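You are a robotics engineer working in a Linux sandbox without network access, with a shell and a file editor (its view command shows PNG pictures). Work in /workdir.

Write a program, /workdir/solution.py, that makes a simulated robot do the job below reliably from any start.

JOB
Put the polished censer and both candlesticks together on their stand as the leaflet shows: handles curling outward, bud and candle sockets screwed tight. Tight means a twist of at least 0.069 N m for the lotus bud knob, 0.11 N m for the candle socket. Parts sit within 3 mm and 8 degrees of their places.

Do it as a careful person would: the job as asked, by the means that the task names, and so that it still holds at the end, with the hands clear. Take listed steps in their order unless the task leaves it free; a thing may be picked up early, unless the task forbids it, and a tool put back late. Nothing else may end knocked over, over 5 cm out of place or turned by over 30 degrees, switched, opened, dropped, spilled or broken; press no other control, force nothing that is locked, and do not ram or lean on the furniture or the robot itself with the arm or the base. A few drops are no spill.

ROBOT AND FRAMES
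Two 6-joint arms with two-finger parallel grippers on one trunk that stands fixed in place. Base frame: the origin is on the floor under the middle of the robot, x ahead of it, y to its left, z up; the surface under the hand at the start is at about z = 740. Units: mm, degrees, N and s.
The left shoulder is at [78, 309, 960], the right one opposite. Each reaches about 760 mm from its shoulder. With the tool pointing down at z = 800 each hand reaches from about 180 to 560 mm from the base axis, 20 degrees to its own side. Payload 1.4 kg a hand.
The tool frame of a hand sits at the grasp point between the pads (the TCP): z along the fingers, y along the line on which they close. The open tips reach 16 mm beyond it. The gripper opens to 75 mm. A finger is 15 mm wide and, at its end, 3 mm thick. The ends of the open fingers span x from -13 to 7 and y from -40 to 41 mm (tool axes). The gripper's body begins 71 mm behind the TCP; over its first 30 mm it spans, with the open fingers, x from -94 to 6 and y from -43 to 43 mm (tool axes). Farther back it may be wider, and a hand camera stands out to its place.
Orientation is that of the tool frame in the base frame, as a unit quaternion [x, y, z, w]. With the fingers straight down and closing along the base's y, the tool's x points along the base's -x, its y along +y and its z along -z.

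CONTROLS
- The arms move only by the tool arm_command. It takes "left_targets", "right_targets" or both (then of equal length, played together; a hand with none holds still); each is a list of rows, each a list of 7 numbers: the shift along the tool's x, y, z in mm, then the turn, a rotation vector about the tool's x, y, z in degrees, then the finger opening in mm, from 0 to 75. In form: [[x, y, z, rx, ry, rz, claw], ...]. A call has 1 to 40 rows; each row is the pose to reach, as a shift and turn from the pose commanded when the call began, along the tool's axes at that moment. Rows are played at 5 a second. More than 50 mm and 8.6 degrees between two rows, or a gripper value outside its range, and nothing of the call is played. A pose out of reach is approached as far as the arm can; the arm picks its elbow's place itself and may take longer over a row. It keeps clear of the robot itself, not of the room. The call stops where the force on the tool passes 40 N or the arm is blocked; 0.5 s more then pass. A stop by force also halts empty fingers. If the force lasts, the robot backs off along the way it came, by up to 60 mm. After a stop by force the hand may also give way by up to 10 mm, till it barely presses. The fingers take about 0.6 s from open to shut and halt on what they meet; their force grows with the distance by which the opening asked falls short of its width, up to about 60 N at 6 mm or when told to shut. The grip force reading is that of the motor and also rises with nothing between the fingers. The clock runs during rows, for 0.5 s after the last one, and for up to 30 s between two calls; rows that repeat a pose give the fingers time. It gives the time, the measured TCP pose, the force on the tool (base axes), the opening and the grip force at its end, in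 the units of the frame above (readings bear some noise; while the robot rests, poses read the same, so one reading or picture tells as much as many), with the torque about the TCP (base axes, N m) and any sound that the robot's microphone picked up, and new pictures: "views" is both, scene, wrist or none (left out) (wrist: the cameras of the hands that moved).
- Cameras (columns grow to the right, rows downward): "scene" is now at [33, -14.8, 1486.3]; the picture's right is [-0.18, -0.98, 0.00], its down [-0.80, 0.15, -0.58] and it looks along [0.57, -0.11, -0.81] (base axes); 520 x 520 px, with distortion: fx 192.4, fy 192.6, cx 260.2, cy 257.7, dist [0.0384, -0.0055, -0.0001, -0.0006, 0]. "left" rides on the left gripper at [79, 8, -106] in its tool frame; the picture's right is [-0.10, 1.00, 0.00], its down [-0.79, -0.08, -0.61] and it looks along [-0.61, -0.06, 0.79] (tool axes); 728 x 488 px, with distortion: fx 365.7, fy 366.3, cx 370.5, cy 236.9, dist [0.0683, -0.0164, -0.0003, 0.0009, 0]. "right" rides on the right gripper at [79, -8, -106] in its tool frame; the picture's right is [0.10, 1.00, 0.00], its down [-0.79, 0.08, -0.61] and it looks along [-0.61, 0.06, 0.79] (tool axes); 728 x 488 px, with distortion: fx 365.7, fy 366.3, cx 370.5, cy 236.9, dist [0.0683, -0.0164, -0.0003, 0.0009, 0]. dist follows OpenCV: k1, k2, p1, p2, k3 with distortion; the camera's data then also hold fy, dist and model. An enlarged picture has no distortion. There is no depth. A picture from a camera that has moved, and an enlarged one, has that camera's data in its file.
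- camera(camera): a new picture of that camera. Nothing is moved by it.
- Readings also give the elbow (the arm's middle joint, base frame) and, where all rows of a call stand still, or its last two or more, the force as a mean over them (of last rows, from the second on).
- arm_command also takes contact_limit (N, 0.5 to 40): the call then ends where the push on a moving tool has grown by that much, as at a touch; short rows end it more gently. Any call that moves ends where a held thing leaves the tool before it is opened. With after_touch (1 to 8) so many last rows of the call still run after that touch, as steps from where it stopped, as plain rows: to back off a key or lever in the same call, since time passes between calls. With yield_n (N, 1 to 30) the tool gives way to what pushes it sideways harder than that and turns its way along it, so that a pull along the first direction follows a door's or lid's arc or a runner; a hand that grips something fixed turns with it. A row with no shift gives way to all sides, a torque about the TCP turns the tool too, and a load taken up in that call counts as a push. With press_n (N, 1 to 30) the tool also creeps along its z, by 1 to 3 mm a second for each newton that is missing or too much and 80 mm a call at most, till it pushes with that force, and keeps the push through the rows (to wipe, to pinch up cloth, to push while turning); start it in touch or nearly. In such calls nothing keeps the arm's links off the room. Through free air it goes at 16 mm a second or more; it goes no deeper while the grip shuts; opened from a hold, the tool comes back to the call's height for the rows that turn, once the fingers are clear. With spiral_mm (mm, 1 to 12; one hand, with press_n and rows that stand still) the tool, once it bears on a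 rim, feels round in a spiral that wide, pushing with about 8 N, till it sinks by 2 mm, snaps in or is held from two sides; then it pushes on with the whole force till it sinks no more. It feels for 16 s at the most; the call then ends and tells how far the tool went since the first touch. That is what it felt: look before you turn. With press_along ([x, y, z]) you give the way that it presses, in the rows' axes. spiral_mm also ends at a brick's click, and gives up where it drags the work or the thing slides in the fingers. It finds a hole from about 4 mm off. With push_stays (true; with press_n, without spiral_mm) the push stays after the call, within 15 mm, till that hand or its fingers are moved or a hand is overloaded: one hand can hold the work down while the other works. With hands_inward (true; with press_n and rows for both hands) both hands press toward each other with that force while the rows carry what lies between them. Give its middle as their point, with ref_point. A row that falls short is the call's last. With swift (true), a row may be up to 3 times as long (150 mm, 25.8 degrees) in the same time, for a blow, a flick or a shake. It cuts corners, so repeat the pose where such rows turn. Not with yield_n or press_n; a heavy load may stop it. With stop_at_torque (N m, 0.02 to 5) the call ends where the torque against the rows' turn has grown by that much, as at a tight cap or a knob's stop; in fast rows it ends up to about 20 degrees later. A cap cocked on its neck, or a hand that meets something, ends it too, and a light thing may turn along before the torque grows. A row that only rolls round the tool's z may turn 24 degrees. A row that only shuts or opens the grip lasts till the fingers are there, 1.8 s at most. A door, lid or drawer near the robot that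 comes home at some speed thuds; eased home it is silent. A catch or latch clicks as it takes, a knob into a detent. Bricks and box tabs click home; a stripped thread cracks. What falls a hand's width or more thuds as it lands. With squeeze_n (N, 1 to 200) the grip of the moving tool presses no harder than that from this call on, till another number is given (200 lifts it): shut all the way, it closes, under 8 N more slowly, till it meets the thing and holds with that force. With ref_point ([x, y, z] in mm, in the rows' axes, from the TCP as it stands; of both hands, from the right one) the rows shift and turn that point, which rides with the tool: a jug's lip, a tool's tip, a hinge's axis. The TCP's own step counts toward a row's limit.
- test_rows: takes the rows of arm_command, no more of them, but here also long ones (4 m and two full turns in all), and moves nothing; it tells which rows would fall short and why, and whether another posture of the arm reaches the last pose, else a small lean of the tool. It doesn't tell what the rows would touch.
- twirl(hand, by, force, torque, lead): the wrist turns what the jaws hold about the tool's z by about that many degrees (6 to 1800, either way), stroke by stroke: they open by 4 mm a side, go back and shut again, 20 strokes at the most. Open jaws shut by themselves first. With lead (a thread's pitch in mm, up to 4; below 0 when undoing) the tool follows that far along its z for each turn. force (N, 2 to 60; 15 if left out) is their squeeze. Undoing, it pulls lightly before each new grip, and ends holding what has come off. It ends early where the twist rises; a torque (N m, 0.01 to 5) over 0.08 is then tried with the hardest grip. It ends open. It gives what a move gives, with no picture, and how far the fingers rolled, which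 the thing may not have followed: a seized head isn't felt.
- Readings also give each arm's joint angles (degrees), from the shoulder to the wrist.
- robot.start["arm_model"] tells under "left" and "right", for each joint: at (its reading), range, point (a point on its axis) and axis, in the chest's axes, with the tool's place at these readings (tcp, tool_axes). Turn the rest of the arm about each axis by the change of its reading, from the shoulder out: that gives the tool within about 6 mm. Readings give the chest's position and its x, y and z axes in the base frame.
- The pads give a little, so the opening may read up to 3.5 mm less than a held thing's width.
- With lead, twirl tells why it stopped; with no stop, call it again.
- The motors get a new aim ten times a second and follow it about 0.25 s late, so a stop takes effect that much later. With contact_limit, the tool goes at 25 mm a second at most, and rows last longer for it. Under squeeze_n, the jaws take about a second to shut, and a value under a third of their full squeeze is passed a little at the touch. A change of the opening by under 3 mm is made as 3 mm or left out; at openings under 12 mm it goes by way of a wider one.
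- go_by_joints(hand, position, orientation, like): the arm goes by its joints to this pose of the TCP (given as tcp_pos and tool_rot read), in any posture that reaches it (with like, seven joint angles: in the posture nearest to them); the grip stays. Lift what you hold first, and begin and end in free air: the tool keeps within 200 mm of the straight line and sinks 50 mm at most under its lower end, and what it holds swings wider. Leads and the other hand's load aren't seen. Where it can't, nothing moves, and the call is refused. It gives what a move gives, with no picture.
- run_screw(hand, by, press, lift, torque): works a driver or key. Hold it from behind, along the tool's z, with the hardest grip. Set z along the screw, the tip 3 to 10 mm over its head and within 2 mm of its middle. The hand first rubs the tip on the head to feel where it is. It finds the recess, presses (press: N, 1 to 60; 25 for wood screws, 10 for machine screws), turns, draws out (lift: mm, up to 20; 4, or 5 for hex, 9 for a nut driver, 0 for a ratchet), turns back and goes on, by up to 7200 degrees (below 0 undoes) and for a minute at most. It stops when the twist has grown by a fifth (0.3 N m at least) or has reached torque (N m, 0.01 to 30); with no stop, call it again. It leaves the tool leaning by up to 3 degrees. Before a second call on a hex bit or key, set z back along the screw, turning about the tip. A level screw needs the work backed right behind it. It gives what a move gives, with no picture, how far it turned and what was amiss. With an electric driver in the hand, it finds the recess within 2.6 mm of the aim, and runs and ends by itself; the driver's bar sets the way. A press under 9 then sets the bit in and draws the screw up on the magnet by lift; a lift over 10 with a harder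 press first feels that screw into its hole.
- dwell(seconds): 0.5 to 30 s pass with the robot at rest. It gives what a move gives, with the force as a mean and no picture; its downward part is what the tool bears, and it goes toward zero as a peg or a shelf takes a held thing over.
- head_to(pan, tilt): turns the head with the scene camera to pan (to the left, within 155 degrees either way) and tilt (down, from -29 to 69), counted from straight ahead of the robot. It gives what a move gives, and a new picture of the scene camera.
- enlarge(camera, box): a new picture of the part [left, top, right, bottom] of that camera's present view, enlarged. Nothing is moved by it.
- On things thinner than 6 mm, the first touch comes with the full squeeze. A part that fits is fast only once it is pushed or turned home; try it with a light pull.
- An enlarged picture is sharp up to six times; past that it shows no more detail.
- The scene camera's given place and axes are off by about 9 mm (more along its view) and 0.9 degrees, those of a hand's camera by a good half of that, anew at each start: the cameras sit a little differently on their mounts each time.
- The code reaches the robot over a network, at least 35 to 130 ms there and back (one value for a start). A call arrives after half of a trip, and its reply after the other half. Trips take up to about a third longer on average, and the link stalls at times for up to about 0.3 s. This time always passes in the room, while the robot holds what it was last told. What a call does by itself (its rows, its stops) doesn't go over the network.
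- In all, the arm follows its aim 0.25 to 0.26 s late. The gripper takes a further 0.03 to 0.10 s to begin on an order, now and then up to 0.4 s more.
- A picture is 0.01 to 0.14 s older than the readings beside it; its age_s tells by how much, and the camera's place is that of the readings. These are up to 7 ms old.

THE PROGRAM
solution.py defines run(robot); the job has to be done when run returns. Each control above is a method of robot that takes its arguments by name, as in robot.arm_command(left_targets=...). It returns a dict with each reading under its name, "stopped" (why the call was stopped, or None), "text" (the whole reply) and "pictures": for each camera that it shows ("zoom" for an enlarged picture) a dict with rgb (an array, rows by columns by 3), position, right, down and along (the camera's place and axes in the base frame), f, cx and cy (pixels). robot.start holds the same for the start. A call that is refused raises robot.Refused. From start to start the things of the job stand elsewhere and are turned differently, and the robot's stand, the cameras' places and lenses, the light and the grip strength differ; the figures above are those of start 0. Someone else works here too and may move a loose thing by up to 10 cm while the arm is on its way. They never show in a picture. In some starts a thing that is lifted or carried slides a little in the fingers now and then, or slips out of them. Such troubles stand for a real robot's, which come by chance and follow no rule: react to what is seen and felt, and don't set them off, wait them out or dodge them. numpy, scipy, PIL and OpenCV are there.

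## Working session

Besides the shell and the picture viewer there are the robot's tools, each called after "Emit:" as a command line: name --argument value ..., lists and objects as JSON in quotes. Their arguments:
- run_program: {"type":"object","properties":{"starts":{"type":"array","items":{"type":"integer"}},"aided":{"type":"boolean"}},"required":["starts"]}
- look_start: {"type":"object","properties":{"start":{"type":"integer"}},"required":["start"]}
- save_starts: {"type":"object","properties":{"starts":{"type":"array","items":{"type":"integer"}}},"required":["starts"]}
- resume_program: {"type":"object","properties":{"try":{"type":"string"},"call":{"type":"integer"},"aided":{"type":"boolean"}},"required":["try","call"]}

Start 0 reads:
time: 0.0
left_tcp_pos: [276.0, 440.8, 990.9]
left_tool_rot: [-0.005, 1.0, 0.003, -0.004]
left_force: [0.1, -0.2, 0.8]
left_torque: [0.01, 0.01, 0.01]
left_finger_gap: 75.0
left_grasp_force: 0.0
left_joint angles: [-28.3, 5.4, 0.0, 96.5, 78.3, 90.5, -27.6]
left_elbow: [100.0, 321.1, 1223.1]
right_tcp_pos: [354.2, -228.1, 961.5]
right_tool_rot: [-0.003, 1.0, 0.004, -0.001]
right_force: [0.5, -0.7, 0.4]
right_torque: [-0.02, -0.01, 0.02]
right_finger_gap: 75.0
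right_grasp_force: 0.0
right_joint angles: [11.8, 16.3, 0.0, 90.1, 73.6, 89.5, 11.5]
right_elbow: [151.8, -280.9, 1213.2]
chest position: [0.1, 0.0, 960.0]
chest axes: [[1.0, -0.0004, 0.0], [0.0004, 1.0, 0.0], [0.0, 0.0, 1.0]]
head pan, tilt: [-10.6, 54.2]
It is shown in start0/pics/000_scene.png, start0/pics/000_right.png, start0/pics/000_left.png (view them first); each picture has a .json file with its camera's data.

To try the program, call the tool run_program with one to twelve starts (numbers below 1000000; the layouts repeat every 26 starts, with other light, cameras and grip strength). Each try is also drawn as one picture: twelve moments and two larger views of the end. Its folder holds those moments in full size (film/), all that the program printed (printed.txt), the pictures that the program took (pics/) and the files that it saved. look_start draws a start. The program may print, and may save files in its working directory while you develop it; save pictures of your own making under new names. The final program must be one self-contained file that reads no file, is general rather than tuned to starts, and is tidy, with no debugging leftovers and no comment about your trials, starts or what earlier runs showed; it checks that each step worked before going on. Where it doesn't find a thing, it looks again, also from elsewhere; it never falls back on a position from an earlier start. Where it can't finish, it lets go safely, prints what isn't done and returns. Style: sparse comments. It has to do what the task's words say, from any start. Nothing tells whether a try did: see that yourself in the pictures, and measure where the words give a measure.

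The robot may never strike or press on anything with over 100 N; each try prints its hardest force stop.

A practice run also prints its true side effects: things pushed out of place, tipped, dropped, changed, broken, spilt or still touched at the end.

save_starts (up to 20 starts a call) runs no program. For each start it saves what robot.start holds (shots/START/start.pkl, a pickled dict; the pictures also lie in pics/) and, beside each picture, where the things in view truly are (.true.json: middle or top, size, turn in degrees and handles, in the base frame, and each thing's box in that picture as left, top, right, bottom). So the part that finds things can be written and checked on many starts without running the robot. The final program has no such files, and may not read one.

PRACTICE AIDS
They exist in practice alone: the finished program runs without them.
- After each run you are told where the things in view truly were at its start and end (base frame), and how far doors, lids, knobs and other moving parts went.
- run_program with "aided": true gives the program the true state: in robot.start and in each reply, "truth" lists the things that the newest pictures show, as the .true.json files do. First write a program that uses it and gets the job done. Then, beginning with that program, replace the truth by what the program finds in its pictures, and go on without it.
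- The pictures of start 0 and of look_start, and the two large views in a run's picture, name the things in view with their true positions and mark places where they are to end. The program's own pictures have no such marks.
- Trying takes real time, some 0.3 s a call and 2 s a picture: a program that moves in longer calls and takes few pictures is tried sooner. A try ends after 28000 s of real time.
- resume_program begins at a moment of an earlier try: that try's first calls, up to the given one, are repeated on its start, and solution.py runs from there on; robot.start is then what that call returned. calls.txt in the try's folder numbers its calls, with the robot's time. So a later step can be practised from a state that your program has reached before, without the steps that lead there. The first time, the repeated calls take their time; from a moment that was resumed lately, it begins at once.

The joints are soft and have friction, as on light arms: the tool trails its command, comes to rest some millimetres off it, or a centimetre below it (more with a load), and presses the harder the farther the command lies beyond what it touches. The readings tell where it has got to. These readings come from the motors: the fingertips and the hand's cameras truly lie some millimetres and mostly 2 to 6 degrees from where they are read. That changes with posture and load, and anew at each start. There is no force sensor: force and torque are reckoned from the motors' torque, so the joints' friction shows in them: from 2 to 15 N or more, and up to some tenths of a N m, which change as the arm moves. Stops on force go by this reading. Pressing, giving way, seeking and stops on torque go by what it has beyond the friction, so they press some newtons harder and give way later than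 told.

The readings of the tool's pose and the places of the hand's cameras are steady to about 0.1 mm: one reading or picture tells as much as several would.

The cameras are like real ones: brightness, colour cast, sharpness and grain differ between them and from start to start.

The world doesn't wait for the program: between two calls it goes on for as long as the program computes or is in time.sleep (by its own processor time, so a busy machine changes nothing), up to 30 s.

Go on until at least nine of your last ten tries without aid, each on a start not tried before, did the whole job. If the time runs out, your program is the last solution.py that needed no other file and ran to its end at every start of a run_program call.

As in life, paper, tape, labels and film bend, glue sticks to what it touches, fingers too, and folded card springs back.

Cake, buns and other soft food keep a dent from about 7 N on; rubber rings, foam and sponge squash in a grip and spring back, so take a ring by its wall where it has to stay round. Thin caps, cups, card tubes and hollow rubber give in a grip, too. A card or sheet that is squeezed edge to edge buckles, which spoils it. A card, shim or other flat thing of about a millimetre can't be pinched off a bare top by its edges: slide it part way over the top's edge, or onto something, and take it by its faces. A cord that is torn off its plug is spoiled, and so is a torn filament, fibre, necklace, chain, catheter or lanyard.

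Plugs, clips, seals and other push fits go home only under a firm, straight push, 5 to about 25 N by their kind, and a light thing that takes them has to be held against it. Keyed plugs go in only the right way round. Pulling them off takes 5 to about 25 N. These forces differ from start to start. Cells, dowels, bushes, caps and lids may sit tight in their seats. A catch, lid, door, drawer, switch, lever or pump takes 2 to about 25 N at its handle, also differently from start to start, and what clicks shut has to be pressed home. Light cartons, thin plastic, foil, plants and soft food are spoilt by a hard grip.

```bash
cd /workdir; ls -laR . | head -50; cat start0/pics/*.json; nproc; free -g; python3 -V; python3 -c "import numpy, scipy, cv2; print(numpy.__version__, scipy.__version__, cv2.__version__)"; pip list 2>/dev/null
```

```text
.:
total 16
drwxr-xr-x  4 agent agent 4096 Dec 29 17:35 .
drwxr-xr-x 22 root  root  4096 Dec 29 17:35 ..
drwxr-xr-x  2 agent agent 4096 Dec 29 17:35 pics
drwxr-xr-x  3 agent agent 4096 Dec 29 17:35 start0

./pics:
total 8
drwxr-xr-x 2 agent agent 4096 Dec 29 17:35 .
drwxr-xr-x 4 agent agent 4096 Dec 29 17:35 ..

./start0:
total 12
drwxr-xr-x 3 agent agent 4096 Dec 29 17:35 .
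drwxr-xr-x 4 agent agent 4096 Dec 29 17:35 ..
drwxr-xr-x 2 agent agent 4096 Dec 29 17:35 pics

./start0/pics:
total 1384
drwxr-xr-x 2 agent agent   4096 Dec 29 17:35 .
drwxr-xr-x 3 agent agent   4096 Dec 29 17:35 ..
-rw-r--r-- 1 agent agent    274 Jan  1  1970 000_left.json
-rw-r--r-- 1 agent agent 478802 Jan  1  1970 000_left.png
-rw-r--r-- 1 agent agent    273 Jan  1  1970 000_right.json
-rw-r--r-- 1 agent agent 525810 Jan  1  1970 000_right.png
-rw-r--r-- 1 agent agent    273 Jan  1  1970 000_scene.json
-rw-r--r-- 1 agent agent 387239 Jan  1  1970 000_scene.png
{"position": [197.5, 447.6, 1097.2], "right": [0.086, 0.9963, 0.0028], "down": [0.7931, -0.0701, 0.605], "along": [0.6029, -0.0499, -0.7962], "f": 365.7, "cx": 370.5, "cy": 236.9, "fy": 366.3, "dist": [0.0683, -0.0164, -0.0003, 0.0009, 0], "model": "radial", "age_s": 0.034}{"position": [274.6, -237.3, 1067.7], "right": [-0.1039, 0.9946, 0.0079], "down": [0.788, 0.0775, 0.6108], "along": [0.607, 0.0696, -0.7917], "f": 365.7, "cx": 370.5, "cy": 236.9, "fy": 366.3, "dist": [0.0683, -0.0164, -0.0003, 0.0009, 0], "model": "radial", "age_s": 0.04}{"position": [33.0, -14.8, 1486.3], "right": [-0.1837, -0.983, 0.0], "down": [-0.7973, 0.149, -0.5849], "along": [0.575, -0.1074, -0.8111], "f": 192.4, "cx": 260.2, "cy": 257.7, "fy": 192.6, "dist": [0.0384, -0.0055, -0.0001, -0.0006, 0], "model": "radial", "age_s": 0.048}2
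               total        used        free      shared  buff/cache   available
Mem:               3           0           3           0           0           3
Swap:              0           0           0
Python 3.13.15
2.3.5 1.16.1 4.12.0
```

View /workdir/start0/pics/000_scene.png

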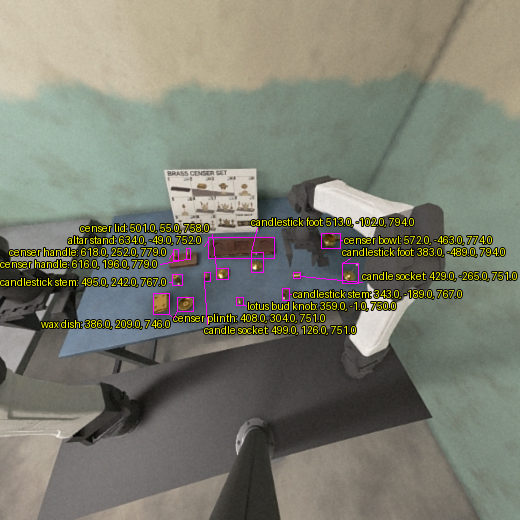

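View /workdir/start0/pics/000_right.png

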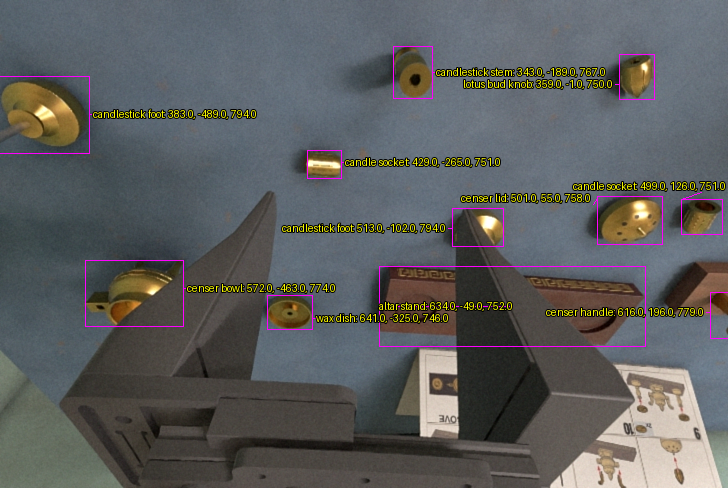

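View /workdir/start0/pics/000_left.png

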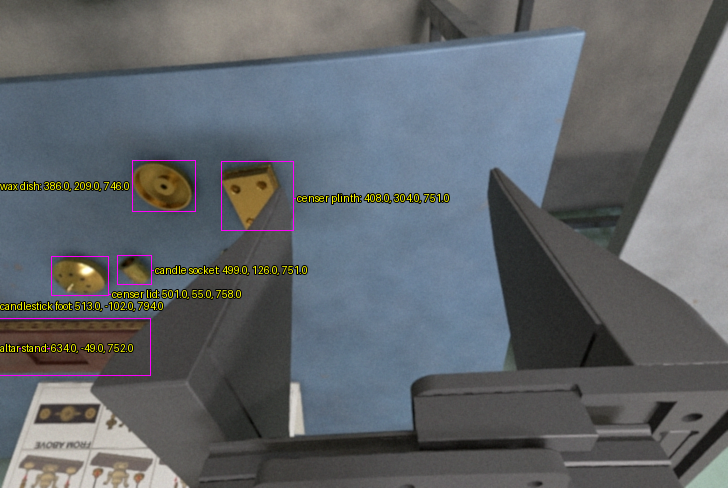

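Emit:
save_starts --starts '[0,1,2,3,4,5,6,7,8,9,10,11,12]'

```text
shots/0: start.pkl, pics/000_scene.true.json, pics/000_right.true.json, pics/000_left.true.json
shots/1: start.pkl, pics/000_scene.true.json, pics/000_right.true.json, pics/000_left.true.json
shots/2: start.pkl, pics/000_scene.true.json, pics/000_right.true.json, pics/000_left.true.json
shots/3: start.pkl, pics/000_scene.true.json, pics/000_right.true.json, pics/000_left.true.json
shots/4: start.pkl, pics/000_scene.true.json, pics/000_right.true.json, pics/000_left.true.json
shots/5: start.pkl, pics/000_scene.true.json, pics/000_right.true.json, pics/000_left.true.json
shots/6: start.pkl, pics/000_scene.true.json, pics/000_right.true.json, pics/000_left.true.json
shots/7: start.pkl, pics/000_scene.true.json, pics/000_right.true.json, pics/000_left.true.json
shots/8: start.pkl, pics/000_scene.true.json, pics/000_right.true.json, pics/000_left.true.json
shots/9: start.pkl, pics/000_scene.true.json, pics/000_right.true.json, pics/000_left.true.json
shots/10: start.pkl, pics/000_scene.true.json, pics/000_right.true.json, pics/000_left.true.json
shots/11: start.pkl, pics/000_scene.true.json, pics/000_right.true.json, pics/000_left.true.json
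shots/12: start.pkl, pics/000_scene.true.json, pics/000_right.true.json, pics/000_left.true.json
```

```bash
cd /workdir; cat > solution.py <<'EOF'
import numpy as np
from PIL import Image
def run(robot):
    s = robot.start
    for k,v in s.items():
        if k!='pictures': print(k, repr(v))
    print(dir(robot))
    for i,b in enumerate([[160,160,265,240],[160,165,215,210],[205,165,260,210],[165,195,220,240],[205,195,260,240],[200,220,290,280],[150,235,240,325]]):
        r = robot.enlarge(camera='scene', box=b)
        print(r['text'])
        print({k:(v if k!='rgb' else v.shape) for k,v in r['pictures']['zoom'].items()})
EOF
```

```text
(no output)
```

Emit:
run_program --starts '[0]' --aided true

```text
start 0: the program ran to its end; ended at 1 s after 7 calls; force stops 0; side effects: none; picture: runs/002_start0/film.png
truly, at the start (base frame, mm): altar stand middle [634.0, -49.0, 752.0], turned -97.0 degrees; censer plinth middle [408.0, 304.0, 751.0], turned 5.0 degrees; censer bowl middle [572.0, -463.0, 774.0], turned 90.0 degrees; censer lid middle [501.0, 55.0, 758.0], turned -157.0 degrees; censer handle middle [618.0, 252.0, 779.0], turned -2.0 degrees; candlestick foot middle [513.0, -102.0, 794.0], turned 141.0 degrees; candlestick stem middle [495.0, 242.0, 767.0], turned 169.0 degrees; wax dish middle [386.0, 209.0, 746.0], turned -134.0 degrees; censer handle middle [616.0, 196.0, 779.0], turned -2.0 degrees; candlestick foot middle [383.0, -489.0, 794.0], turned -44.0 degrees; candlestick stem middle [343.0, -189.0, 767.0], turned 106.0 degrees; wax dish middle [641.0, -325.0, 746.0], turned 60.0 degrees; lotus bud knob middle [359.0, -1.0, 750.0], turned -153.0 degrees; candle socket middle [499.0, 126.0, 751.0], turned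 10.0 degrees; candle socket middle [429.0, -265.0, 751.0], turned 83.0 degrees
truly, at the end (base frame, mm): altar stand middle [634.0, -49.0, 752.0], turned -97.0 degrees; censer plinth middle [408.0, 304.0, 751.0], turned 5.0 degrees; censer bowl middle [572.0, -463.0, 774.0], turned 90.0 degrees; censer lid middle [501.0, 55.0, 758.0], turned -157.0 degrees; censer handle middle [618.0, 252.0, 779.0], turned -2.0 degrees; candlestick foot middle [513.0, -102.0, 794.0], turned 141.0 degrees; candlestick stem middle [495.0, 242.0, 767.0], turned 169.0 degrees; wax dish middle [386.0, 209.0, 746.0], turned -134.0 degrees; censer handle middle [616.0, 196.0, 779.0], turned -2.0 degrees; candlestick foot middle [383.0, -489.0, 794.0], turned -44.0 degrees; candlestick stem middle [343.0, -189.0, 767.0], turned 106.0 degrees; wax dish middle [641.0, -325.0, 746.0], turned 60.0 degrees; lotus bud knob middle [359.0, -1.0, 750.0], turned -153.0 degrees; candle socket middle [499.0, 126.0, 751.0], turned 10.0 degrees; candle socket middle [429.0, -265.0, 751.0], turned 83.0 degrees
_eq__', '__firstlineno__', '__format__', '__ge__', '__getattr__', '__getattribute__', '__getstate__', '__gt__', '__hash__', '__init__', '__init_subclass__', '__le__', '__lt__', '__module__', '__ne__', '__new__', '__reduce__', '__reduce_ex__', '__repr__', '__setattr__', '__sizeof__', '__static_attributes__', '__str__', '__subclasshook__', '__weakref__', '_answer', '_n', 'start']
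5.01 times; it has an f, cx and cy of its own
{'position': array([  33. ,  -14.7, 1486.3]), 'right': array([-0.1833, -0.9831,  0.    ]), 'down': array([-0.7973,  0.1486, -0.5849]), 'along': array([ 0.575 , -0.1072, -0.8111]), 'f': 963.0, 'cx': 495.9, 'cy': 545.6, 'age_s': 0.024, 'rgb': (520, 520, 3)}
9.59 times; it has an f, cx and cy of its own
{'position': array([  33. ,  -14.8, 1486.3]), 'right': array([-0.1833, -0.9831,  0.    ]), 'down': array([-0.7973,  0.1486, -0.5849]), 'along': array([ 0.575 , -0.1072, -0.8111]), 'f': 1845.0, 'cx': 948.8, 'cy': 924.7, 'age_s': 0.031, 'rgb': (520, 520, 3)}
9.51 times; it has an f, cx and cy of its own
{'position': array([  33. ,  -14.8, 1486.3]), 'right': array([-0.1833, -0.9831,  0.    ]), 'down': array([-0.7973,  0.1487, -0.5849]), 'along': array([ 0.575 , -0.1072, -0.8111]), 'f': 1829.3, 'cx': 521.3, 'cy': 921.6, 'age_s': 0.023, 'rgb': (520, 520, 3)}
9.58 times; it has an f, cx and cy of its own
{'position': array([  33. ,  -14.8, 1486.3]), 'right': array([-0.1833, -0.9831,  0.    ]), 'down': array([-0.7973,  0.1487, -0.5849]), 'along': array([ 0.575 , -0.1072, -0.8111]), 'f': 1842.3, 'cx': 902.4, 'cy': 642.0, 'age_s': 0.03, 'rgb': (520, 520, 3)}
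9.48 times; it has an f, cx and cy of its own
{'position': array([  33. ,  -14.8, 1486.3]), 'right': array([-0.1833, -0.9831,  0.    ]), 'down': array([-0.7973,  0.1487, -0.5849]), 'along': array([ 0.575 , -0.1072, -0.8111]), 'f': 1824.2, 'cx': 521.3, 'cy': 639.3, 'age_s': 0.046, 'rgb': (520, 520, 3)}
5.79 times; it has an f, cx and cy of its own
{'position': array([  33. ,  -14.8, 1486.3]), 'right': array([-0.1833, -0.9831,  0.    ]), 'down': array([-0.7973,  0.1487, -0.5849]), 'along': array([ 0.575 , -0.1072, -0.8111]), 'f': 1114.6, 'cx': 347.1, 'cy': 304.4, 'age_s': 0.029, 'rgb': (520, 520, 3)}
5.81 times; it has an f, cx and cy of its own
{'position': array([  33. ,  -14.8, 1486.3]), 'right': array([-0.1833, -0.9831,  0.    ]), 'down': array([-0.7973,  0.1487, -0.5849]), 'along': array([ 0.575 , -0.1072, -0.8111]), 'f': 1117.4, 'cx': 634.1, 'cy': 131.3, 'age_s': 0.045, 'rgb': (520, 520, 3)}
```

```bash
cd /workdir; ls -R runs/002_start0 | head -50; head -c 9000 runs/002_start0/printed.txt; cat runs/002_start0/calls.txt; cat shots/0/pics/000_scene.true.json
```

```text
runs/002_start0:
calls.txt
film
film.png
pics
printed.txt
solution.py

runs/002_start0/film:
00_0s.png
01_0s.png
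02_0s.png
03_0s.png
04_0s.png
05_0s.png
06_1s.png
07_1s.png
08_1s.png
09_1s.png
10_1s.png
11_1s.png

runs/002_start0/pics:
000_left.json
000_left.png
000_right.json
000_right.png
000_scene.json
000_scene.png
001_zoom.json
001_zoom.png
002_zoom.json
002_zoom.png
003_zoom.json
003_zoom.png
004_zoom.json
004_zoom.png
005_zoom.json
005_zoom.png
006_zoom.json
006_zoom.png
007_zoom.json
007_zoom.png
stopped None
text 'time: 0.0\nleft_tcp_pos: [276.0, 440.8, 990.9]\nleft_tool_rot: [-0.005, 1.0, 0.003, -0.004]\nleft_force: [0.1, -0.2, 0.8]\nleft_torque: [0.01, 0.01, 0.01]\nleft_finger_gap: 75.0\nleft_grasp_force: 0.0\nleft_joint angles: [-28.3, 5.4, 0.0, 96.5, 78.3, 90.5, -27.6]\nleft_elbow: [100.0, 321.1, 1223.1]\nright_tcp_pos: [354.2, -228.1, 961.5]\nright_tool_rot: [-0.003, 1.0, 0.004, -0.001]\nright_force: [0.5, -0.7, 0.4]\nright_torque: [-0.02, -0.01, 0.02]\nright_finger_gap: 75.0\nright_grasp_force: 0.0\nright_joint angles: [11.8, 16.3, 0.0, 90.1, 73.6, 89.5, 11.5]\nright_elbow: [151.8, -280.9, 1213.2]\nchest position: [0.1, 0.0, 960.0]\nchest axes: [[1.0, -0.0004, 0.0], [0.0004, 1.0, 0.0], [0.0, 0.0, 1.0]]\nhead pan, tilt: [-10.6, 54.2]'
time 0.0
left_tcp_pos [276.0, 440.8, 990.9]
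left_tool_rot [-0.005, 1.0, 0.003, -0.004]
left_force [0.1, -0.2, 0.8]
left_torque [0.01, 0.01, 0.01]
left_finger_gap 75.0
left_grasp_force 0.0
left_joint angles [-28.3, 5.4, 0.0, 96.5, 78.3, 90.5, -27.6]
left_elbow [100.0, 321.1, 1223.1]
right_tcp_pos [354.2, -228.1, 961.5]
right_tool_rot [-0.003, 1.0, 0.004, -0.001]
right_force [0.5, -0.7, 0.4]
right_torque [-0.02, -0.01, 0.02]
right_finger_gap 75.0
right_grasp_force 0.0
right_joint angles [11.8, 16.3, 0.0, 90.1, 73.6, 89.5, 11.5]
right_elbow [151.8, -280.9, 1213.2]
chest position [0.1, 0.0, 960.0]
chest axes [[1.0, -0.0004, 0.0], [0.0004, 1.0, 0.0], [0.0, 0.0, 1.0]]
head pan, tilt [-10.6, 54.2]
truth [{'name': 'altar stand', 'centre': [634.0, -49.0, 752.0], 'size': [310.0, 96.0, 25.0], 'yaw': -97.0, 'tilt': 0, 'foot_top_z': [740.0, 765.0]}, {'name': 'censer plinth', 'centre': [408.0, 304.0, 751.0], 'size': [72.0, 52.0, 22.0], 'yaw': 5.0, 'tilt': 0, 'foot_top_z': [740.0, 762.0]}, {'name': 'censer bowl', 'centre': [572.0, -463.0, 774.0], 'size': [112.0, 74.0, 69.0], 'yaw': 90.0, 'tilt': 0, 'foot_top_z': [740.0, 809.0]}, {'name': 'censer lid', 'centre': [501.0, 55.0, 758.0], 'size': [56.0, 56.0, 37.0], 'yaw': -157.0, 'tilt': 0, 'foot_top_z': [740.0, 777.0]}, {'name': 'censer handle', 'centre': [618.0, 252.0, 779.0], 'size': [32.0, 7.0, 58.0], 'yaw': -2.0, 'tilt': 0, 'foot_top_z': [750.0, 808.0]}, {'name': 'candlestick foot', 'centre': [513.0, -102.0, 794.0], 'size': [52.0, 52.0, 109.0], 'yaw': 141.0, 'tilt': 0, 'foot_top_z': [740.0, 849.0]}, {'name': 'candlestick stem', 'centre': [495.0, 242.0, 767.0], 'size': [24.0, 24.0, 55.0], 'yaw': 169.0, 'tilt': 0, 'foot_top_z': [740.0, 795.0]}, {'name': 'wax dish', 'centre': [386.0, 209.0, 746.0], 'size': [56.0, 56.0, 13.0], 'yaw': -134.0, 'tilt': 0, 'foot_top_z': [740.0, 753.0]},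 {'name': 'censer handle', 'centre': [616.0, 196.0, 779.0], 'size': [32.0, 7.0, 58.0], 'yaw': -2.0, 'tilt': 0, 'foot_top_z': [750.0, 808.0]}, {'name': 'candlestick foot', 'centre': [383.0, -489.0, 794.0], 'size': [52.0, 52.0, 109.0], 'yaw': -44.0, 'tilt': 0, 'foot_top_z': [740.0, 849.0]}, {'name': 'candlestick stem', 'centre': [343.0, -189.0, 767.0], 'size': [24.0, 24.0, 55.0], 'yaw': 106.0, 'tilt': 0, 'foot_top_z': [740.0, 795.0]}, {'name': 'wax dish', 'centre': [641.0, -325.0, 746.0], 'size': [56.0, 56.0, 13.0], 'yaw': 60.0, 'tilt': 0, 'foot_top_z': [740.0, 753.0]}, {'name': 'lotus bud knob', 'centre': [359.0, -1.0, 750.0], 'size': [21.0, 21.0, 31.0], 'yaw': -153.0, 'tilt': 90, 'foot_top_z': [740.0, 761.0]}, {'name': 'candle socket', 'centre': [499.0, 126.0, 751.0], 'size': [24.0, 24.0, 30.0], 'yaw': 10.0, 'tilt': 87, 'foot_top_z': [739.0, 764.0]}, {'name': 'candle socket', 'centre': [429.0, -265.0, 751.0], 'size': [24.0, 24.0, 30.0], 'yaw': 83.0, 'tilt': 87, 'foot_top_z': [739.0, 764.0]}]
arm_model {'left': {'at': [-28.26, 5.44, 0.0, 96.53, 78.33, 90.47, -27.65], 'range': [[-148.0, 173.0], [-88.0, 118.0], [0.0, 0.0], [2.0, 175.0], [-88.0, 88.0], [2.0, 178.0], [-118.0, 118.0]], 'point': [[60.0, 300.0, -40.9], [77.6, 309.4, 0.0], [77.6, 309.4, 0.0], [99.7, 321.3, 262.8], [321.7, 440.7, 270.7], [356.2, 459.2, 196.5], [321.1, 440.7, 161.4]], 'axis': [[0.0, 0.0, -1.0], [-0.4735, 0.8808, 0.0], [0.0, 0.0, 0.0], [-0.4735, 0.8808, 0.0], [-0.4735, 0.8808, 0.0], [0.8808, 0.4735, -0.0052], [0.0085, -0.0048, 1.0]], 'slides': [False, False, False, False, False, False, False], 'tcp': [276.0, 440.8, 30.8], 'tool_axes': [[-0.9999, -0.0107, 0.0085], [-0.0106, 0.9999, 0.0049], [-0.0085, 0.0048, -1.0]]}, 'right': {'at': [11.81, 16.3, 0.0, 90.09, 73.64, 89.46, 11.49], 'range': [[-148.0, 173.0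], [-88.0, 118.0], [0.0, 0.0], [2.0, 175.0], [-88.0, 88.0], [2.0, 178.0], [-118.0, 118.0]], 'point': [[60.0, -300.0, -40.9], [79.6, -295.9, 0.0], [79.6, -295.9, 0.0], [152.1, -280.7, 253.4], [398.8, -229.2, 241.8], [437.4, -221.1, 167.8], [398.6, -228.9, 132.5]], 'axis': [[0.0, 0.0, 1.0], [-0.2046, 0.9788, 0.0], [0.0, 0.0, 0.0], [-0.2046, 0.9788, 0.0], [-0.2046, 0.9788, 0.0], [-0.9788, -0.2046, 0.0005], [-0.0024, 0.0091, -1.0]], 'slides': [False, False, False, False, False, False, False], 'tcp': [354.3, -227.9, 1.6], 'tool_axes': [[-1.0, -0.0056, 0.0024], [-0.0055, 0.9999, 0.0091], [-0.0024, 0.0091, -1.0]]}}
['Refused', '__class__', '__delattr__', '__dict__', '__dir__', '__doc__', '__eq__', '__firstlineno__', '__format__', '__ge__', '__getattr__', '__getattribute__', '__getstate__', '__gt__', '__hash__', '__init__', '__init_subclass__', '__le__', '__lt__', '__module__', '__ne__', '__new__', '__reduce__', '__reduce_ex__', '__repr__', '__setattr__', '__sizeof__', '__static_attributes__', '__str__', '__subclasshook__', '__weakref__', '_answer', '_n', 'start']
5.01 times; it has an f, cx and cy of its own
{'position': array([  33. ,  -14.7, 1486.3]), 'right': array([-0.1833, -0.9831,  0.    ]), 'down': array([-0.7973,  0.1486, -0.5849]), 'along': array([ 0.575 , -0.1072, -0.8111]), 'f': 963.0, 'cx': 495.9, 'cy': 545.6, 'age_s': 0.024, 'rgb': (520, 520, 3)}
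9.59 times; it has an f, cx and cy of its own
{'position': array([  33. ,  -14.8, 1486.3]), 'right': array([-0.1833, -0.9831,  0.    ]), 'down': array([-0.7973,  0.1486, -0.5849]), 'along': array([ 0.575 , -0.1072, -0.8111]), 'f': 1845.0, 'cx': 948.8, 'cy': 924.7, 'age_s': 0.031, 'rgb': (520, 520, 3)}
9.51 times; it has an f, cx and cy of its own
{'position': array([  33. ,  -14.8, 1486.3]), 'right': array([-0.1833, -0.9831,  0.    ]), 'down': array([-0.7973,  0.1487, -0.5849]), 'along': array([ 0.575 , -0.1072, -0.8111]), 'f': 1829.3, 'cx': 521.3, 'cy': 921.6, 'age_s': 0.023, 'rgb': (520, 520, 3)}
9.58 times; it has an f, cx and cy of its own
{'position': array([  33. ,  -14.8, 1486.3]), 'right': array([-0.1833, -0.9831,  0.    ]), 'down': array([-0.7973,  0.1487, -0.5849]), 'along': array([ 0.575 , -0.1072, -0.8111]), 'f': 1842.3, 'cx': 902.4, 'cy': 642.0, 'age_s': 0.03, 'rgb': (520, 520, 3)}
9.48 times; it has an f, cx and cy of its own
{'position': array([  33. ,  -14.8, 1486.3]), 'right': array([-0.1833, -0.9831,  0.    ]), 'down': array([-0.7973,  0.1487, -0.5849]), 'along': array([ 0.575 , -0.1072, -0.8111]), 'f': 1824.2, 'cx': 521.3, 'cy': 639.3, 'age_s': 0.046, 'rgb': (520, 520, 3)}
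5.79 times; it has an f, cx and cy of its own
{'position': array([  33. ,  -14.8, 1486.3]), 'right': array([-0.1833, -0.9831,  0.    ]), 'down': array([-0.7973,  0.1487, -0.5849]), 'along': array([ 0.575 , -0.1072, -0.8111]), 'f': 1114.6, 'cx': 347.1, 'cy': 304.4, 'age_s': 0.029, 'rgb': (520, 520, 3)}
5.81 times; it has an f, cx and cy of its own
{'position': array([  33. ,  -14.8, 1486.3]), 'right': array([-0.1833, -0.9831,  0.    ]), 'down': array([-0.7973,  0.1487, -0.5849]), 'along': array([ 0.575 , -0.1072, -0.8111]), 'f': 1117.4, 'cx': 634.1, 'cy': 131.3, 'age_s': 0.045, 'rgb': (520, 520, 3)}
1 0.1 s enlarge
2 0.2 s enlarge
3 0.4 s enlarge
4 0.6 s enlarge
5 0.7 s enlarge
6 0.8 s enlarge
7 1.0 s enlarge
{"time_s": 0.0, "things": [{"name": "altar stand", "centre": [634.0, -49.0, 752.0], "size": [310.0, 96.0, 25.0], "yaw": -97.0, "tilt": 0, "foot_top_z": [740.0, 765.0], "box": [208, 237, 274, 258]}, {"name": "censer plinth", "centre": [408.0, 304.0, 751.0], "size": [72.0, 52.0, 22.0], "yaw": 5.0, "tilt": 0, "foot_top_z": [740.0, 762.0], "box": [153, 293, 169, 314]}, {"name": "censer bowl", "centre": [572.0, -463.0, 774.0], "size": [112.0, 74.0, 69.0], "yaw": 90.0, "tilt": 0, "foot_top_z": [740.0, 809.0], "box": [321, 233, 340, 248]}, {"name": "censer lid", "centre": [501.0, 55.0, 758.0], "size": [56.0, 56.0, 37.0], "yaw": -157.0, "tilt": 0, "foot_top_z": [740.0, 777.0], "box": [216, 268, 228, 279]}, {"name": "censer handle", "centre": [618.0, 252.0, 779.0], "size": [32.0, 7.0, 58.0], "yaw": -2.0, "tilt": 0, "foot_top_z": [750.0, 808.0], "box": [173, 249, 178, 260]}, {"name": "candlestick foot", "centre": [513.0, -102.0, 794.0], "size": [52.0, 52.0, 109.0], "yaw": 141.0, "tilt": 0, "foot_top_z": [740.0, 849.0], "box": [251, 252, 263, 272]}, {"name": "candlestick stem",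 "centre": [495.0, 242.0, 767.0], "size": [24.0, 24.0, 55.0], "yaw": 169.0, "tilt": 0, "foot_top_z": [740.0, 795.0], "box": [172, 274, 182, 285]}, {"name": "wax dish", "centre": [386.0, 209.0, 746.0], "size": [56.0, 56.0, 13.0], "yaw": -134.0, "tilt": 0, "foot_top_z": [740.0, 753.0], "box": [177, 297, 193, 311]}, {"name": "censer handle", "centre": [616.0, 196.0, 779.0], "size": [32.0, 7.0, 58.0], "yaw": -2.0, "tilt": 0, "foot_top_z": [750.0, 808.0], "box": [186, 248, 190, 259]}, {"name": "candlestick foot", "centre": [383.0, -489.0, 794.0], "size": [52.0, 52.0, 109.0], "yaw": -44.0, "tilt": 0, "foot_top_z": [740.0, 849.0], "box": [342, 263, 358, 283]}, {"name": "candlestick stem", "centre": [343.0, -189.0, 767.0], "size": [24.0, 24.0, 55.0], "yaw": 106.0, "tilt": 0, "foot_top_z": [740.0, 795.0], "box": [282, 288, 289, 300]}, {"name": "wax dish", "centre": [641.0, -325.0, 746.0], "size": [56.0, 56.0, 13.0], "yaw": 60.0, "tilt": 0, "foot_top_z": [740.0, 753.0]}, {"name": "lotus bud knob", "centre": [359.0, -1.0, 750.0], "size": [21.0, 21.0, 31.0], "yaw": -153.0, "tilt": 90, "foot_top_z": [740.0, 761.0], "box": [236, 297, 243, 305]}, {"name": "candle socket", "centre": [499.0, 126.0, 751.0], "size": [24.0, 24.0, 30.0], "yaw": 10.0, "tilt": 87, "foot_top_z": [739.0, 764.0], "box": [204, 272, 210, 281]}, {"name": "candle socket", "centre": [429.0, -265.0, 751.0], "size": [24.0, 24.0, 30.0], "yaw": 83.0, "tilt": 87, "foot_top_z": [739.0, 764.0], "box": [293, 272, 300, 278]}]}
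```

View /workdir/runs/002_start0/film.png

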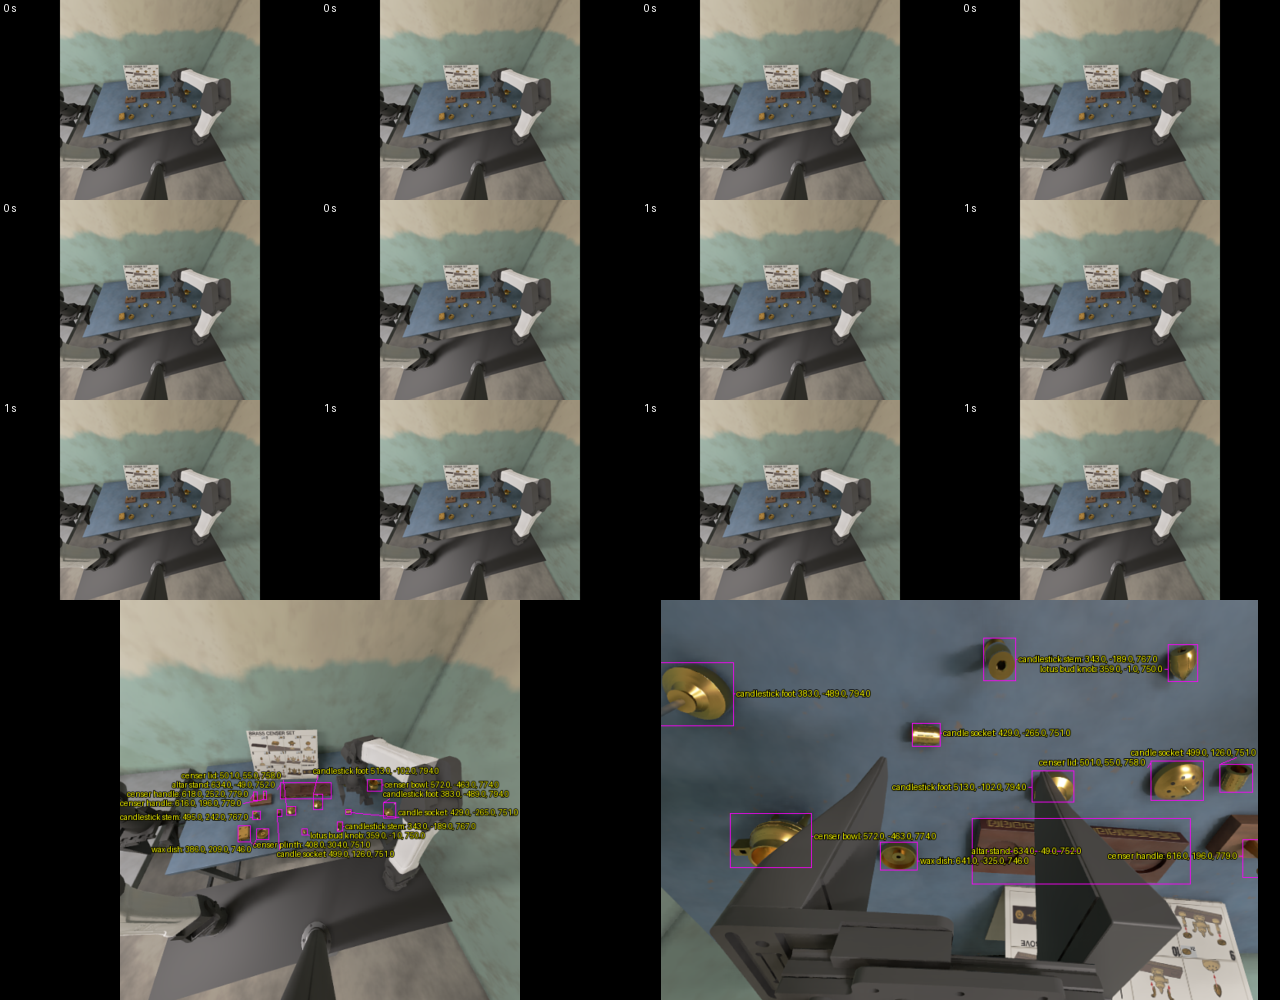

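```bash
cd /workdir; cat > mont.py <<'EOF'
import sys
from PIL import Image
def mont(files, out, cols=2, scale=1.0):
    ims=[Image.open(f).convert('RGB') for f in files]
    ims=[i.resize((int(i.width*scale),int(i.height*scale)),Image.LANCZOS) for i in ims]
    w=max(i.width for i in ims);h=max(i.height for i in ims)
    rows=(len(ims)+cols-1)//cols
    M=Image.new('RGB',(w*cols,h*rows))
    for k,i in enumerate(ims): M.paste(i,((k%cols)*w,(k//cols)*h))
    M.save(out)
if __name__=='__main__':
    mont(sys.argv[4:],sys.argv[1],int(sys.argv[2]),float(sys.argv[3]))
EOF
mkdir -p v; python3 mont.py v/a.png 2 1.4 runs/002_start0/pics/00{1,6,7,2}_zoom.png
```

```text
(no output)
```

View /workdir/v/a.png

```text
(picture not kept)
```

Emit:
save_starts --starts '[13,14,15]'

```text
shots/13: start.pkl, pics/000_scene.true.json, pics/000_right.true.json, pics/000_left.true.json
shots/14: start.pkl, pics/000_scene.true.json, pics/000_right.true.json, pics/000_left.true.json
shots/15: start.pkl, pics/000_scene.true.json, pics/000_right.true.json, pics/000_left.true.json
```

```bash
cd /workdir; python3 - <<'EOF'
import json,pickle
for s in range(16):
    d=pickle.load(open(f'shots/{s}/start.pkl','rb'))
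    T={}
    print('---',s,d['left_tcp_pos'],d['right_tcp_pos'],d['head pan, tilt'],d['chest position'],d['pictures']['scene']['position'], d['pictures']['scene']['f'], d['pictures']['left']['f'],d['pictures']['right']['f'])
    t=json.load(open(f'shots/{s}/pics/000_scene.true.json'))['things']
    print('; '.join(f"{x['name'].split()[-1]} {[int(v) for v in x['centre']]} y{int(x['yaw'])} t{x['tilt']}" for x in t))
    if s<3: print([(x['name'],x['size']) for x in t])
EOF
python3 mont.py v/a.png 4 0.8 shots/{0,1,2,3,4,5,6,7,8,9,10,11}/pics/000_scene.png
```

```text
--- 0 [276.0, 440.8, 990.9] [354.2, -228.1, 961.5] [-10.6, 54.2] [0.1, 0.0, 960.0] [  33.   -14.8 1486.3] 192.4 365.7 365.7
stand [634, -49, 752] y-97 t0; plinth [408, 304, 751] y5 t0; bowl [572, -463, 774] y90 t0; lid [501, 55, 758] y-157 t0; handle [618, 252, 779] y-2 t0; foot [513, -102, 794] y141 t0; stem [495, 242, 767] y169 t0; dish [386, 209, 746] y-134 t0; handle [616, 196, 779] y-2 t0; foot [383, -489, 794] y-44 t0; stem [343, -189, 767] y106 t0; dish [641, -325, 746] y60 t0; knob [359, -1, 750] y-153 t90; socket [499, 126, 751] y10 t87; socket [429, -265, 751] y83 t87
[('altar stand', [310.0, 96.0, 25.0]), ('censer plinth', [72.0, 52.0, 22.0]), ('censer bowl', [112.0, 74.0, 69.0]), ('censer lid', [56.0, 56.0, 37.0]), ('censer handle', [32.0, 7.0, 58.0]), ('candlestick foot', [52.0, 52.0, 109.0]), ('candlestick stem', [24.0, 24.0, 55.0]), ('wax dish', [56.0, 56.0, 13.0]), ('censer handle', [32.0, 7.0, 58.0]), ('candlestick foot', [52.0, 52.0, 109.0]), ('candlestick stem', [24.0, 24.0, 55.0]), ('wax dish', [56.0, 56.0, 13.0]), ('lotus bud knob', [21.0, 21.0, 31.0]), ('candle socket', [24.0, 24.0, 30.0]), ('candle socket', [24.0, 24.0, 30.0])]
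--- 1 [334.5, 211.5, 961.0] [278.0, -435.0, 985.7] [1.2, 59.1] [0.1, 0.1, 959.8] [  28.1    1.5 1479.6] 225.5 365.7 365.7
stand [442, 82, 752] y-89 t0; plinth [330, 86, 751] y14 t0; bowl [598, -42, 774] y132 t0; lid [346, -145, 758] y-21 t0; handle [522, 394, 779] y-20 t0; foot [367, 298, 794] y90 t0; stem [351, 428, 767] y118 t0; dish [308, 181, 746] y47 t0; handle [503, 341, 779] y-20 t0; foot [453, -202, 794] y131 t0; stem [563, -366, 767] y150 t0; dish [367, -392, 746] y54 t0; knob [641, 85, 750] y169 t90; socket [463, 548, 751] y160 t87; socket [531, -253, 751] y113 t87; block [503, 371, 751] y-110 t0
[('altar stand', [310.0, 96.0, 25.0]), ('censer plinth', [72.0, 52.0, 22.0]), ('censer bowl', [112.0, 74.0, 69.0]), ('censer lid', [56.0, 56.0, 37.0]), ('censer handle', [32.0, 7.0, 58.0]), ('candlestick foot', [52.0, 52.0, 109.0]), ('candlestick stem', [24.0, 24.0, 55.0]), ('wax dish', [56.0, 56.0, 13.0]), ('censer handle', [32.0, 7.0, 58.0]), ('candlestick foot', [52.0, 52.0, 109.0]), ('candlestick stem', [24.0, 24.0, 55.0]), ('wax dish', [56.0, 56.0, 13.0]), ('lotus bud knob', [21.0, 21.0, 31.0]), ('candle socket', [24.0, 24.0, 30.0]), ('candle socket', [24.0, 24.0, 30.0]), ('handle block', [120.0, 70.0, 22.0])]
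--- 2 [243.6, 485.1, 999.2] [278.0, -439.5, 958.1] [-1.7, 48.6] [-0.1, 0.0, 960.0] [  40.7   -2.6 1494.5] 212.1 365.7 365.7
stand [455, 53, 752] y-92 t0; plinth [634, 31, 751] y29 t0; bowl [425, -389, 774] y23 t0; lid [412, 294, 758] y-147 t0; handle [590, 456, 779] y5 t0; foot [352, 121, 794] y-12 t0; stem [669, 198, 767] y-11 t0; dish [437, 519, 746] y70 t0; handle [595, 400, 779] y5 t0; foot [544, -200, 794] y70 t0; stem [386, -206, 767] y11 t0; dish [571, -74, 746] y-116 t0; knob [353, -70, 750] y134 t90; socket [584, 282, 751] y116 t87; socket [670, -216, 751] y-102 t87; block [583, 427, 751] y-85 t0
[('altar stand', [310.0, 96.0, 25.0]), ('censer plinth', [72.0, 52.0, 22.0]), ('censer bowl', [112.0, 74.0, 69.0]), ('censer lid', [56.0, 56.0, 37.0]), ('censer handle', [32.0, 7.0, 58.0]), ('candlestick foot', [52.0, 52.0, 109.0]), ('candlestick stem', [24.0, 24.0, 55.0]), ('wax dish', [56.0, 56.0, 13.0]), ('censer handle', [32.0, 7.0, 58.0]), ('candlestick foot', [52.0, 52.0, 109.0]), ('candlestick stem', [24.0, 24.0, 55.0]), ('wax dish', [56.0, 56.0, 13.0]), ('lotus bud knob', [21.0, 21.0, 31.0]), ('candle socket', [24.0, 24.0, 30.0]), ('candle socket', [24.0, 24.0, 30.0]), ('handle block', [120.0, 70.0, 22.0])]
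--- 3 [287.4, 420.8, 959.0] [315.6, -235.4, 1024.1] [-0.9, 57.2] [0.0, -0.1, 960.2] [ 3.070e+01 -1.200e+00  1.482e+03] 234.9 365.7 365.7
stand [561, -100, 752] y74 t0; plinth [345, 109, 751] y115 t0; bowl [659, -369, 774] y176 t0; lid [368, -63, 758] y-82 t0; handle [491, 291, 779] y10 t0; foot [566, 393, 794] y125 t0; stem [369, 343, 767] y-165 t0; dish [666, 244, 746] y3 t0; handle [501, 236, 779] y10 t0; foot [614, -498, 794] y-105 t0; stem [335, -199, 767] y-158 t0; dish [440, -352, 746] y-78 t0; knob [431, -134, 750] y-27 t90; socket [485, 155, 751] y1 t87; socket [428, -272, 751] y171 t87; block [487, 262, 751] y-80 t0
--- 4 [289.4, 417.3, 957.8] [329.5, -215.0, 960.6] [-3.7, 59.7] [-0.1, -0.1, 959.8] [  27.4   -4.8 1478.9] 197.6 365.7 365.7
stand [409, -18, 752] y-85 t0; plinth [554, 59, 751] y103 t0; bowl [372, -338, 774] y-150 t0; lid [288, -206, 758] y157 t0; handle [458, 314, 779] y-9 t0; foot [294, 109, 794] y-144 t0; stem [348, 268, 767] y9 t0; dish [321, 438, 746] y-137 t0; handle [449, 258, 779] y-9 t0; foot [597, -324, 794] y-175 t0; stem [326, -486, 767] y161 t0; dish [580, -154, 746] y-119 t0; knob [373, -209, 750] y148 t90; socket [331, 206, 751] y-51 t87; socket [492, -338, 751] y-161 t87; block [444, 287, 751] y-99 t0
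--- 5 [273.5, 445.1, 959.7] [247.6, -476.8, 1009.7] [-7.5, 62.1] [-0.0, -0.1, 960.2] [  23.6   -9.1 1475.9] 195.7 365.7 365.7
stand [611, -115, 752] y85 t0; plinth [455, -136, 751] y-114 t0; bowl [604, -413, 774] y-154 t0; lid [371, -14, 758] y136 t0; handle [596, 317, 779] y-10 t0; foot [376, 110, 794] y91 t0; stem [531, 179, 767] y45 t0; dish [413, 274, 746] y-4 t0; handle [586, 262, 779] y-10 t0; foot [339, -204, 794] y-109 t0; stem [703, -309, 767] y-149 t0; dish [390, -423, 746] y76 t0; knob [460, 37, 750] y178 t90; socket [571, 124, 751] y171 t87; socket [549, -521, 751] y-30 t87; block [581, 292, 751] y-100 t0
--- 6 [354.3, 273.8, 960.4] [300.5, -398.7, 957.3] [10.3, 57.9] [-0.1, -0.1, 960.0] [  28.5   13.6 1481.1] 221.3 365.7 365.7
stand [434, 163, 752] y-90 t0; plinth [490, 428, 751] y-29 t0; bowl [601, 164, 774] y-172 t0; lid [301, 122, 758] y79 t0; handle [616, 551, 779] y19 t0; foot [349, 425, 794] y124 t0; stem [346, 271, 767] y120 t0; dish [474, 545, 746] y-34 t0; foot [553, -227, 794] y110 t0; stem [635, -13, 767] y170 t0; dish [374, -130, 746] y-154 t0; knob [291, 207, 750] y120 t90; socket [377, 516, 751] y71 t87; socket [458, -86, 751] y-154 t87; block [616, 521, 751] y-71 t0
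--- 7 [286.0, 424.8, 959.1] [314.7, -237.2, 961.1] [-18.1, 62.9] [0.1, -0.1, 960.0] [  19.7  -21.5 1474.9] 239.7 365.7 365.7
stand [458, -95, 752] y-135 t0; plinth [394, -9, 751] y130 t0; bowl [333, -380, 774] y-179 t0; lid [497, -232, 758] y121 t0; handle [802, 107, 779] y-49 t0; foot [585, 106, 794] y178 t0; stem [704, 284, 767] y-14 t0; dish [669, 156, 746] y-146 t0; handle [759, 70, 779] y-49 t0; foot [230, -472, 794] y65 t0; stem [309, -50, 767] y-35 t0; dish [637, -144, 746] y-66 t0; knob [481, 118, 750] y-84 t90; socket [751, -54, 751] y-129 t87; socket [293, -138, 751] y-161 t87; leaflet [640, -380, 873] y-135 t0
--- 8 [327.5, 222.6, 960.5] [315.4, -104.3, 961.3] [-3.9, 59.6] [0.0, 0.1, 960.0] [  27.4   -5.  1478.9] 244.8 365.7 365.7
stand [426, 5, 752] y-90 t0; plinth [309, 147, 751] y145 t0; bowl [442, -467, 774] y-1 t0; lid [375, 253, 758] y54 t0; handle [481, 435, 779] y8 t0; foot [494, 257, 794] y-154 t0; stem [610, 299, 767] y81 t0; dish [538, 79, 746] y176 t0; handle [489, 379, 779] y8 t0; foot [580, -130, 794] y125 t0; stem [443, -205, 767] y152 t0; dish [470, -318, 746] y76 t0; knob [318, -61, 750] y-164 t90; socket [312, 405, 751] y-156 t87; socket [293, -146, 751] y-155 t87; block [475, 405, 751] y-82 t0
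--- 9 [255.1, 468.6, 958.5] [265.5, -454.5, 958.2] [1.6, 67.3] [0.0, 0.1, 959.9] [  16.8    1.8 1469.9] 200.4 365.7 365.7
stand [406, 67, 752] y-80 t0; plinth [584, 146, 751] y170 t0; bowl [325, -369, 774] y82 t0; lid [417, -223, 758] y-113 t0; handle [549, 364, 779] y-1 t0; foot [309, 387, 794] y-98 t0; stem [408, 423, 767] y60 t0; dish [407, 345, 746] y-121 t0; handle [548, 308, 779] y-1 t0; foot [508, -301, 794] y-130 t0; stem [681, -209, 767] y-177 t0; dish [585, -142, 746] y-176 t0; knob [570, 63, 750] y43 t90; socket [288, 170, 751] y17 t87; socket [273, -95, 751] y-135 t87; block [539, 337, 751] y-91 t0
--- 10 [263.7, 71.2, 992.2] [322.7, -225.9, 960.8] [-10.7, 62.3] [-0.1, 0.1, 960.0] [  22.6  -13.  1475.5] 198.0 365.7 365.7
stand [412, -43, 752] y-88 t0; plinth [266, -29, 751] y4 t0; bowl [291, -340, 774] y-79 t0; lid [577, -97, 758] y29 t0; handle [502, 264, 779] y-18 t0; foot [561, 114, 794] y40 t0; stem [369, 254, 767] y152 t0; dish [271, 273, 746] y-92 t0; handle [485, 210, 779] y-18 t0; foot [524, -387, 794] y-113 t0; stem [293, -208, 767] y33 t0; dish [558, -196, 746] y-11 t0; knob [307, -152, 750] y-97 t90; socket [234, 72, 751] y151 t87; socket [246, -161, 751] y-9 t87; block [484, 240, 751] y-108 t0
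--- 11 [266.6, 459.6, 958.7] [258.6, -465.6, 1014.4] [0.5, 60.8] [0.0, 0.2, 960.1] [2.5900e+01 6.0000e-01 1.4775e+03] 246.4 365.7 365.7
stand [424, -4, 752] y-90 t0; plinth [298, 46, 751] y-74 t0; bowl [661, -346, 774] y177 t0; lid [296, -101, 758] y25 t0; handle [521, 380, 779] y-35 t0; foot [308, 172, 794] y26 t0; stem [561, 117, 767] y-23 t0; dish [499, 228, 746] y24 t0; handle [490, 334, 779] y-35 t0; foot [587, -69, 794] y146 t0; stem [396, -374, 767] y135 t0; dish [515, -352, 746] y144 t0; knob [522, 0, 750] y161 t90; socket [647, 295, 751] y-127 t87; socket [426, -218, 751] y-37 t87; block [497, 362, 751] y-125 t0
--- 12 [276.8, 447.9, 957.7] [371.0, -198.2, 962.1] [-5.7, 59.7] [0.0, -0.0, 960.0] [  27.2   -7.4 1479. ] 213.1 365.7 365.7
stand [526, 2, 752] y179 t0; plinth [652, -147, 751] y-55 t0; bowl [492, -532, 774] y5 t0; lid [355, 132, 758] y-160 t0; handle [538, 325, 779] y-5 t0; foot [450, -126, 794] y-43 t0; stem [559, 164, 767] y-21 t0; dish [414, 239, 746] y18 t0; handle [533, 269, 779] y-5 t0; foot [764, -292, 794] y-78 t0; stem [340, -284, 767] y154 t0; dish [439, -415, 746] y-68 t0; knob [546, -280, 750] y39 t90; socket [370, 366, 751] y-9 t87; socket [529, -159, 751] y-53 t87; block [526, 298, 751] y-95 t0
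--- 13 [288.6, 417.2, 959.4] [364.3, -220.3, 962.1] [-9.7, 64.8] [0.0, -0.1, 959.9] [  19.4  -11.2 1472.6] 233.3 365.7 365.7
stand [527, -19, 752] y68 t0; plinth [323, -32, 751] y-105 t0; bowl [573, -477, 774] y-171 t0; lid [276, -143, 758] y121 t0; handle [594, 276, 779] y-24 t0; foot [287, 261, 794] y1 t0; stem [677, 272, 767] y-76 t0; dish [450, 215, 746] y132 t0; handle [571, 225, 779] y-24 t0; foot [365, -276, 794] y139 t0; stem [496, -342, 767] y-168 t0; dish [592, -294, 746] y-99 t0; knob [412, -389, 750] y100 t90; socket [365, 106, 751] y-49 t87; socket [456, -490, 751] y78 t87; block [573, 254, 751] y-114 t0
--- 14 [276.0, 443.8, 961.6] [343.5, -191.7, 961.1] [2.0, 66.5] [0.1, 0.0, 960.0] [  17.9    2.1 1470.7] 247.2 365.7 365.7
stand [435, 0, 752] y-90 t0; plinth [315, 187, 751] y-118 t0; bowl [319, -317, 774] y103 t0; lid [309, -20, 758] y90 t0; handle [476, 372, 779] y3 t0; foot [568, 75, 794] y-42 t0; stem [343, 403, 767] y-77 t0; dish [583, 345, 746] y-66 t0; handle [479, 316, 779] y3 t0; foot [492, -247, 794] y-56 t0; stem [534, -65, 767] y-85 t0; dish [569, -147, 746] y-91 t0; knob [426, -342, 750] y-39 t90; socket [393, 245, 751] y142 t87; socket [688, -282, 751] y-168 t87; block [468, 344, 751] y-87 t0
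--- 15 [280.7, 434.2, 978.7] [340.3, -195.9, 961.6] [2.1, 58.0] [0.1, 0.1, 960.1] [  29.6    2.8 1481. ] 215.7 365.7 365.7
stand [468, 29, 752] y-51 t0; plinth [238, 53, 751] y-43 t0; bowl [402, -275, 774] y-176 t0; lid [269, -102, 758] y139 t0; handle [410, 312, 779] y22 t0; foot [569, 280, 794] y111 t0; stem [277, 273, 767] y100 t0; dish [276, 189, 746] y-39 t0; handle [431, 260, 779] y22 t0; foot [427, -180, 794] y114 t0; stem [455, -433, 767] y75 t0; dish [241, -215, 746] y-170 t0; knob [262, -323, 750] y-102 t90; socket [398, 453, 751] y-9 t87; socket [293, -394, 751] y63 t87; block [412, 282, 751] y-68 t0
```

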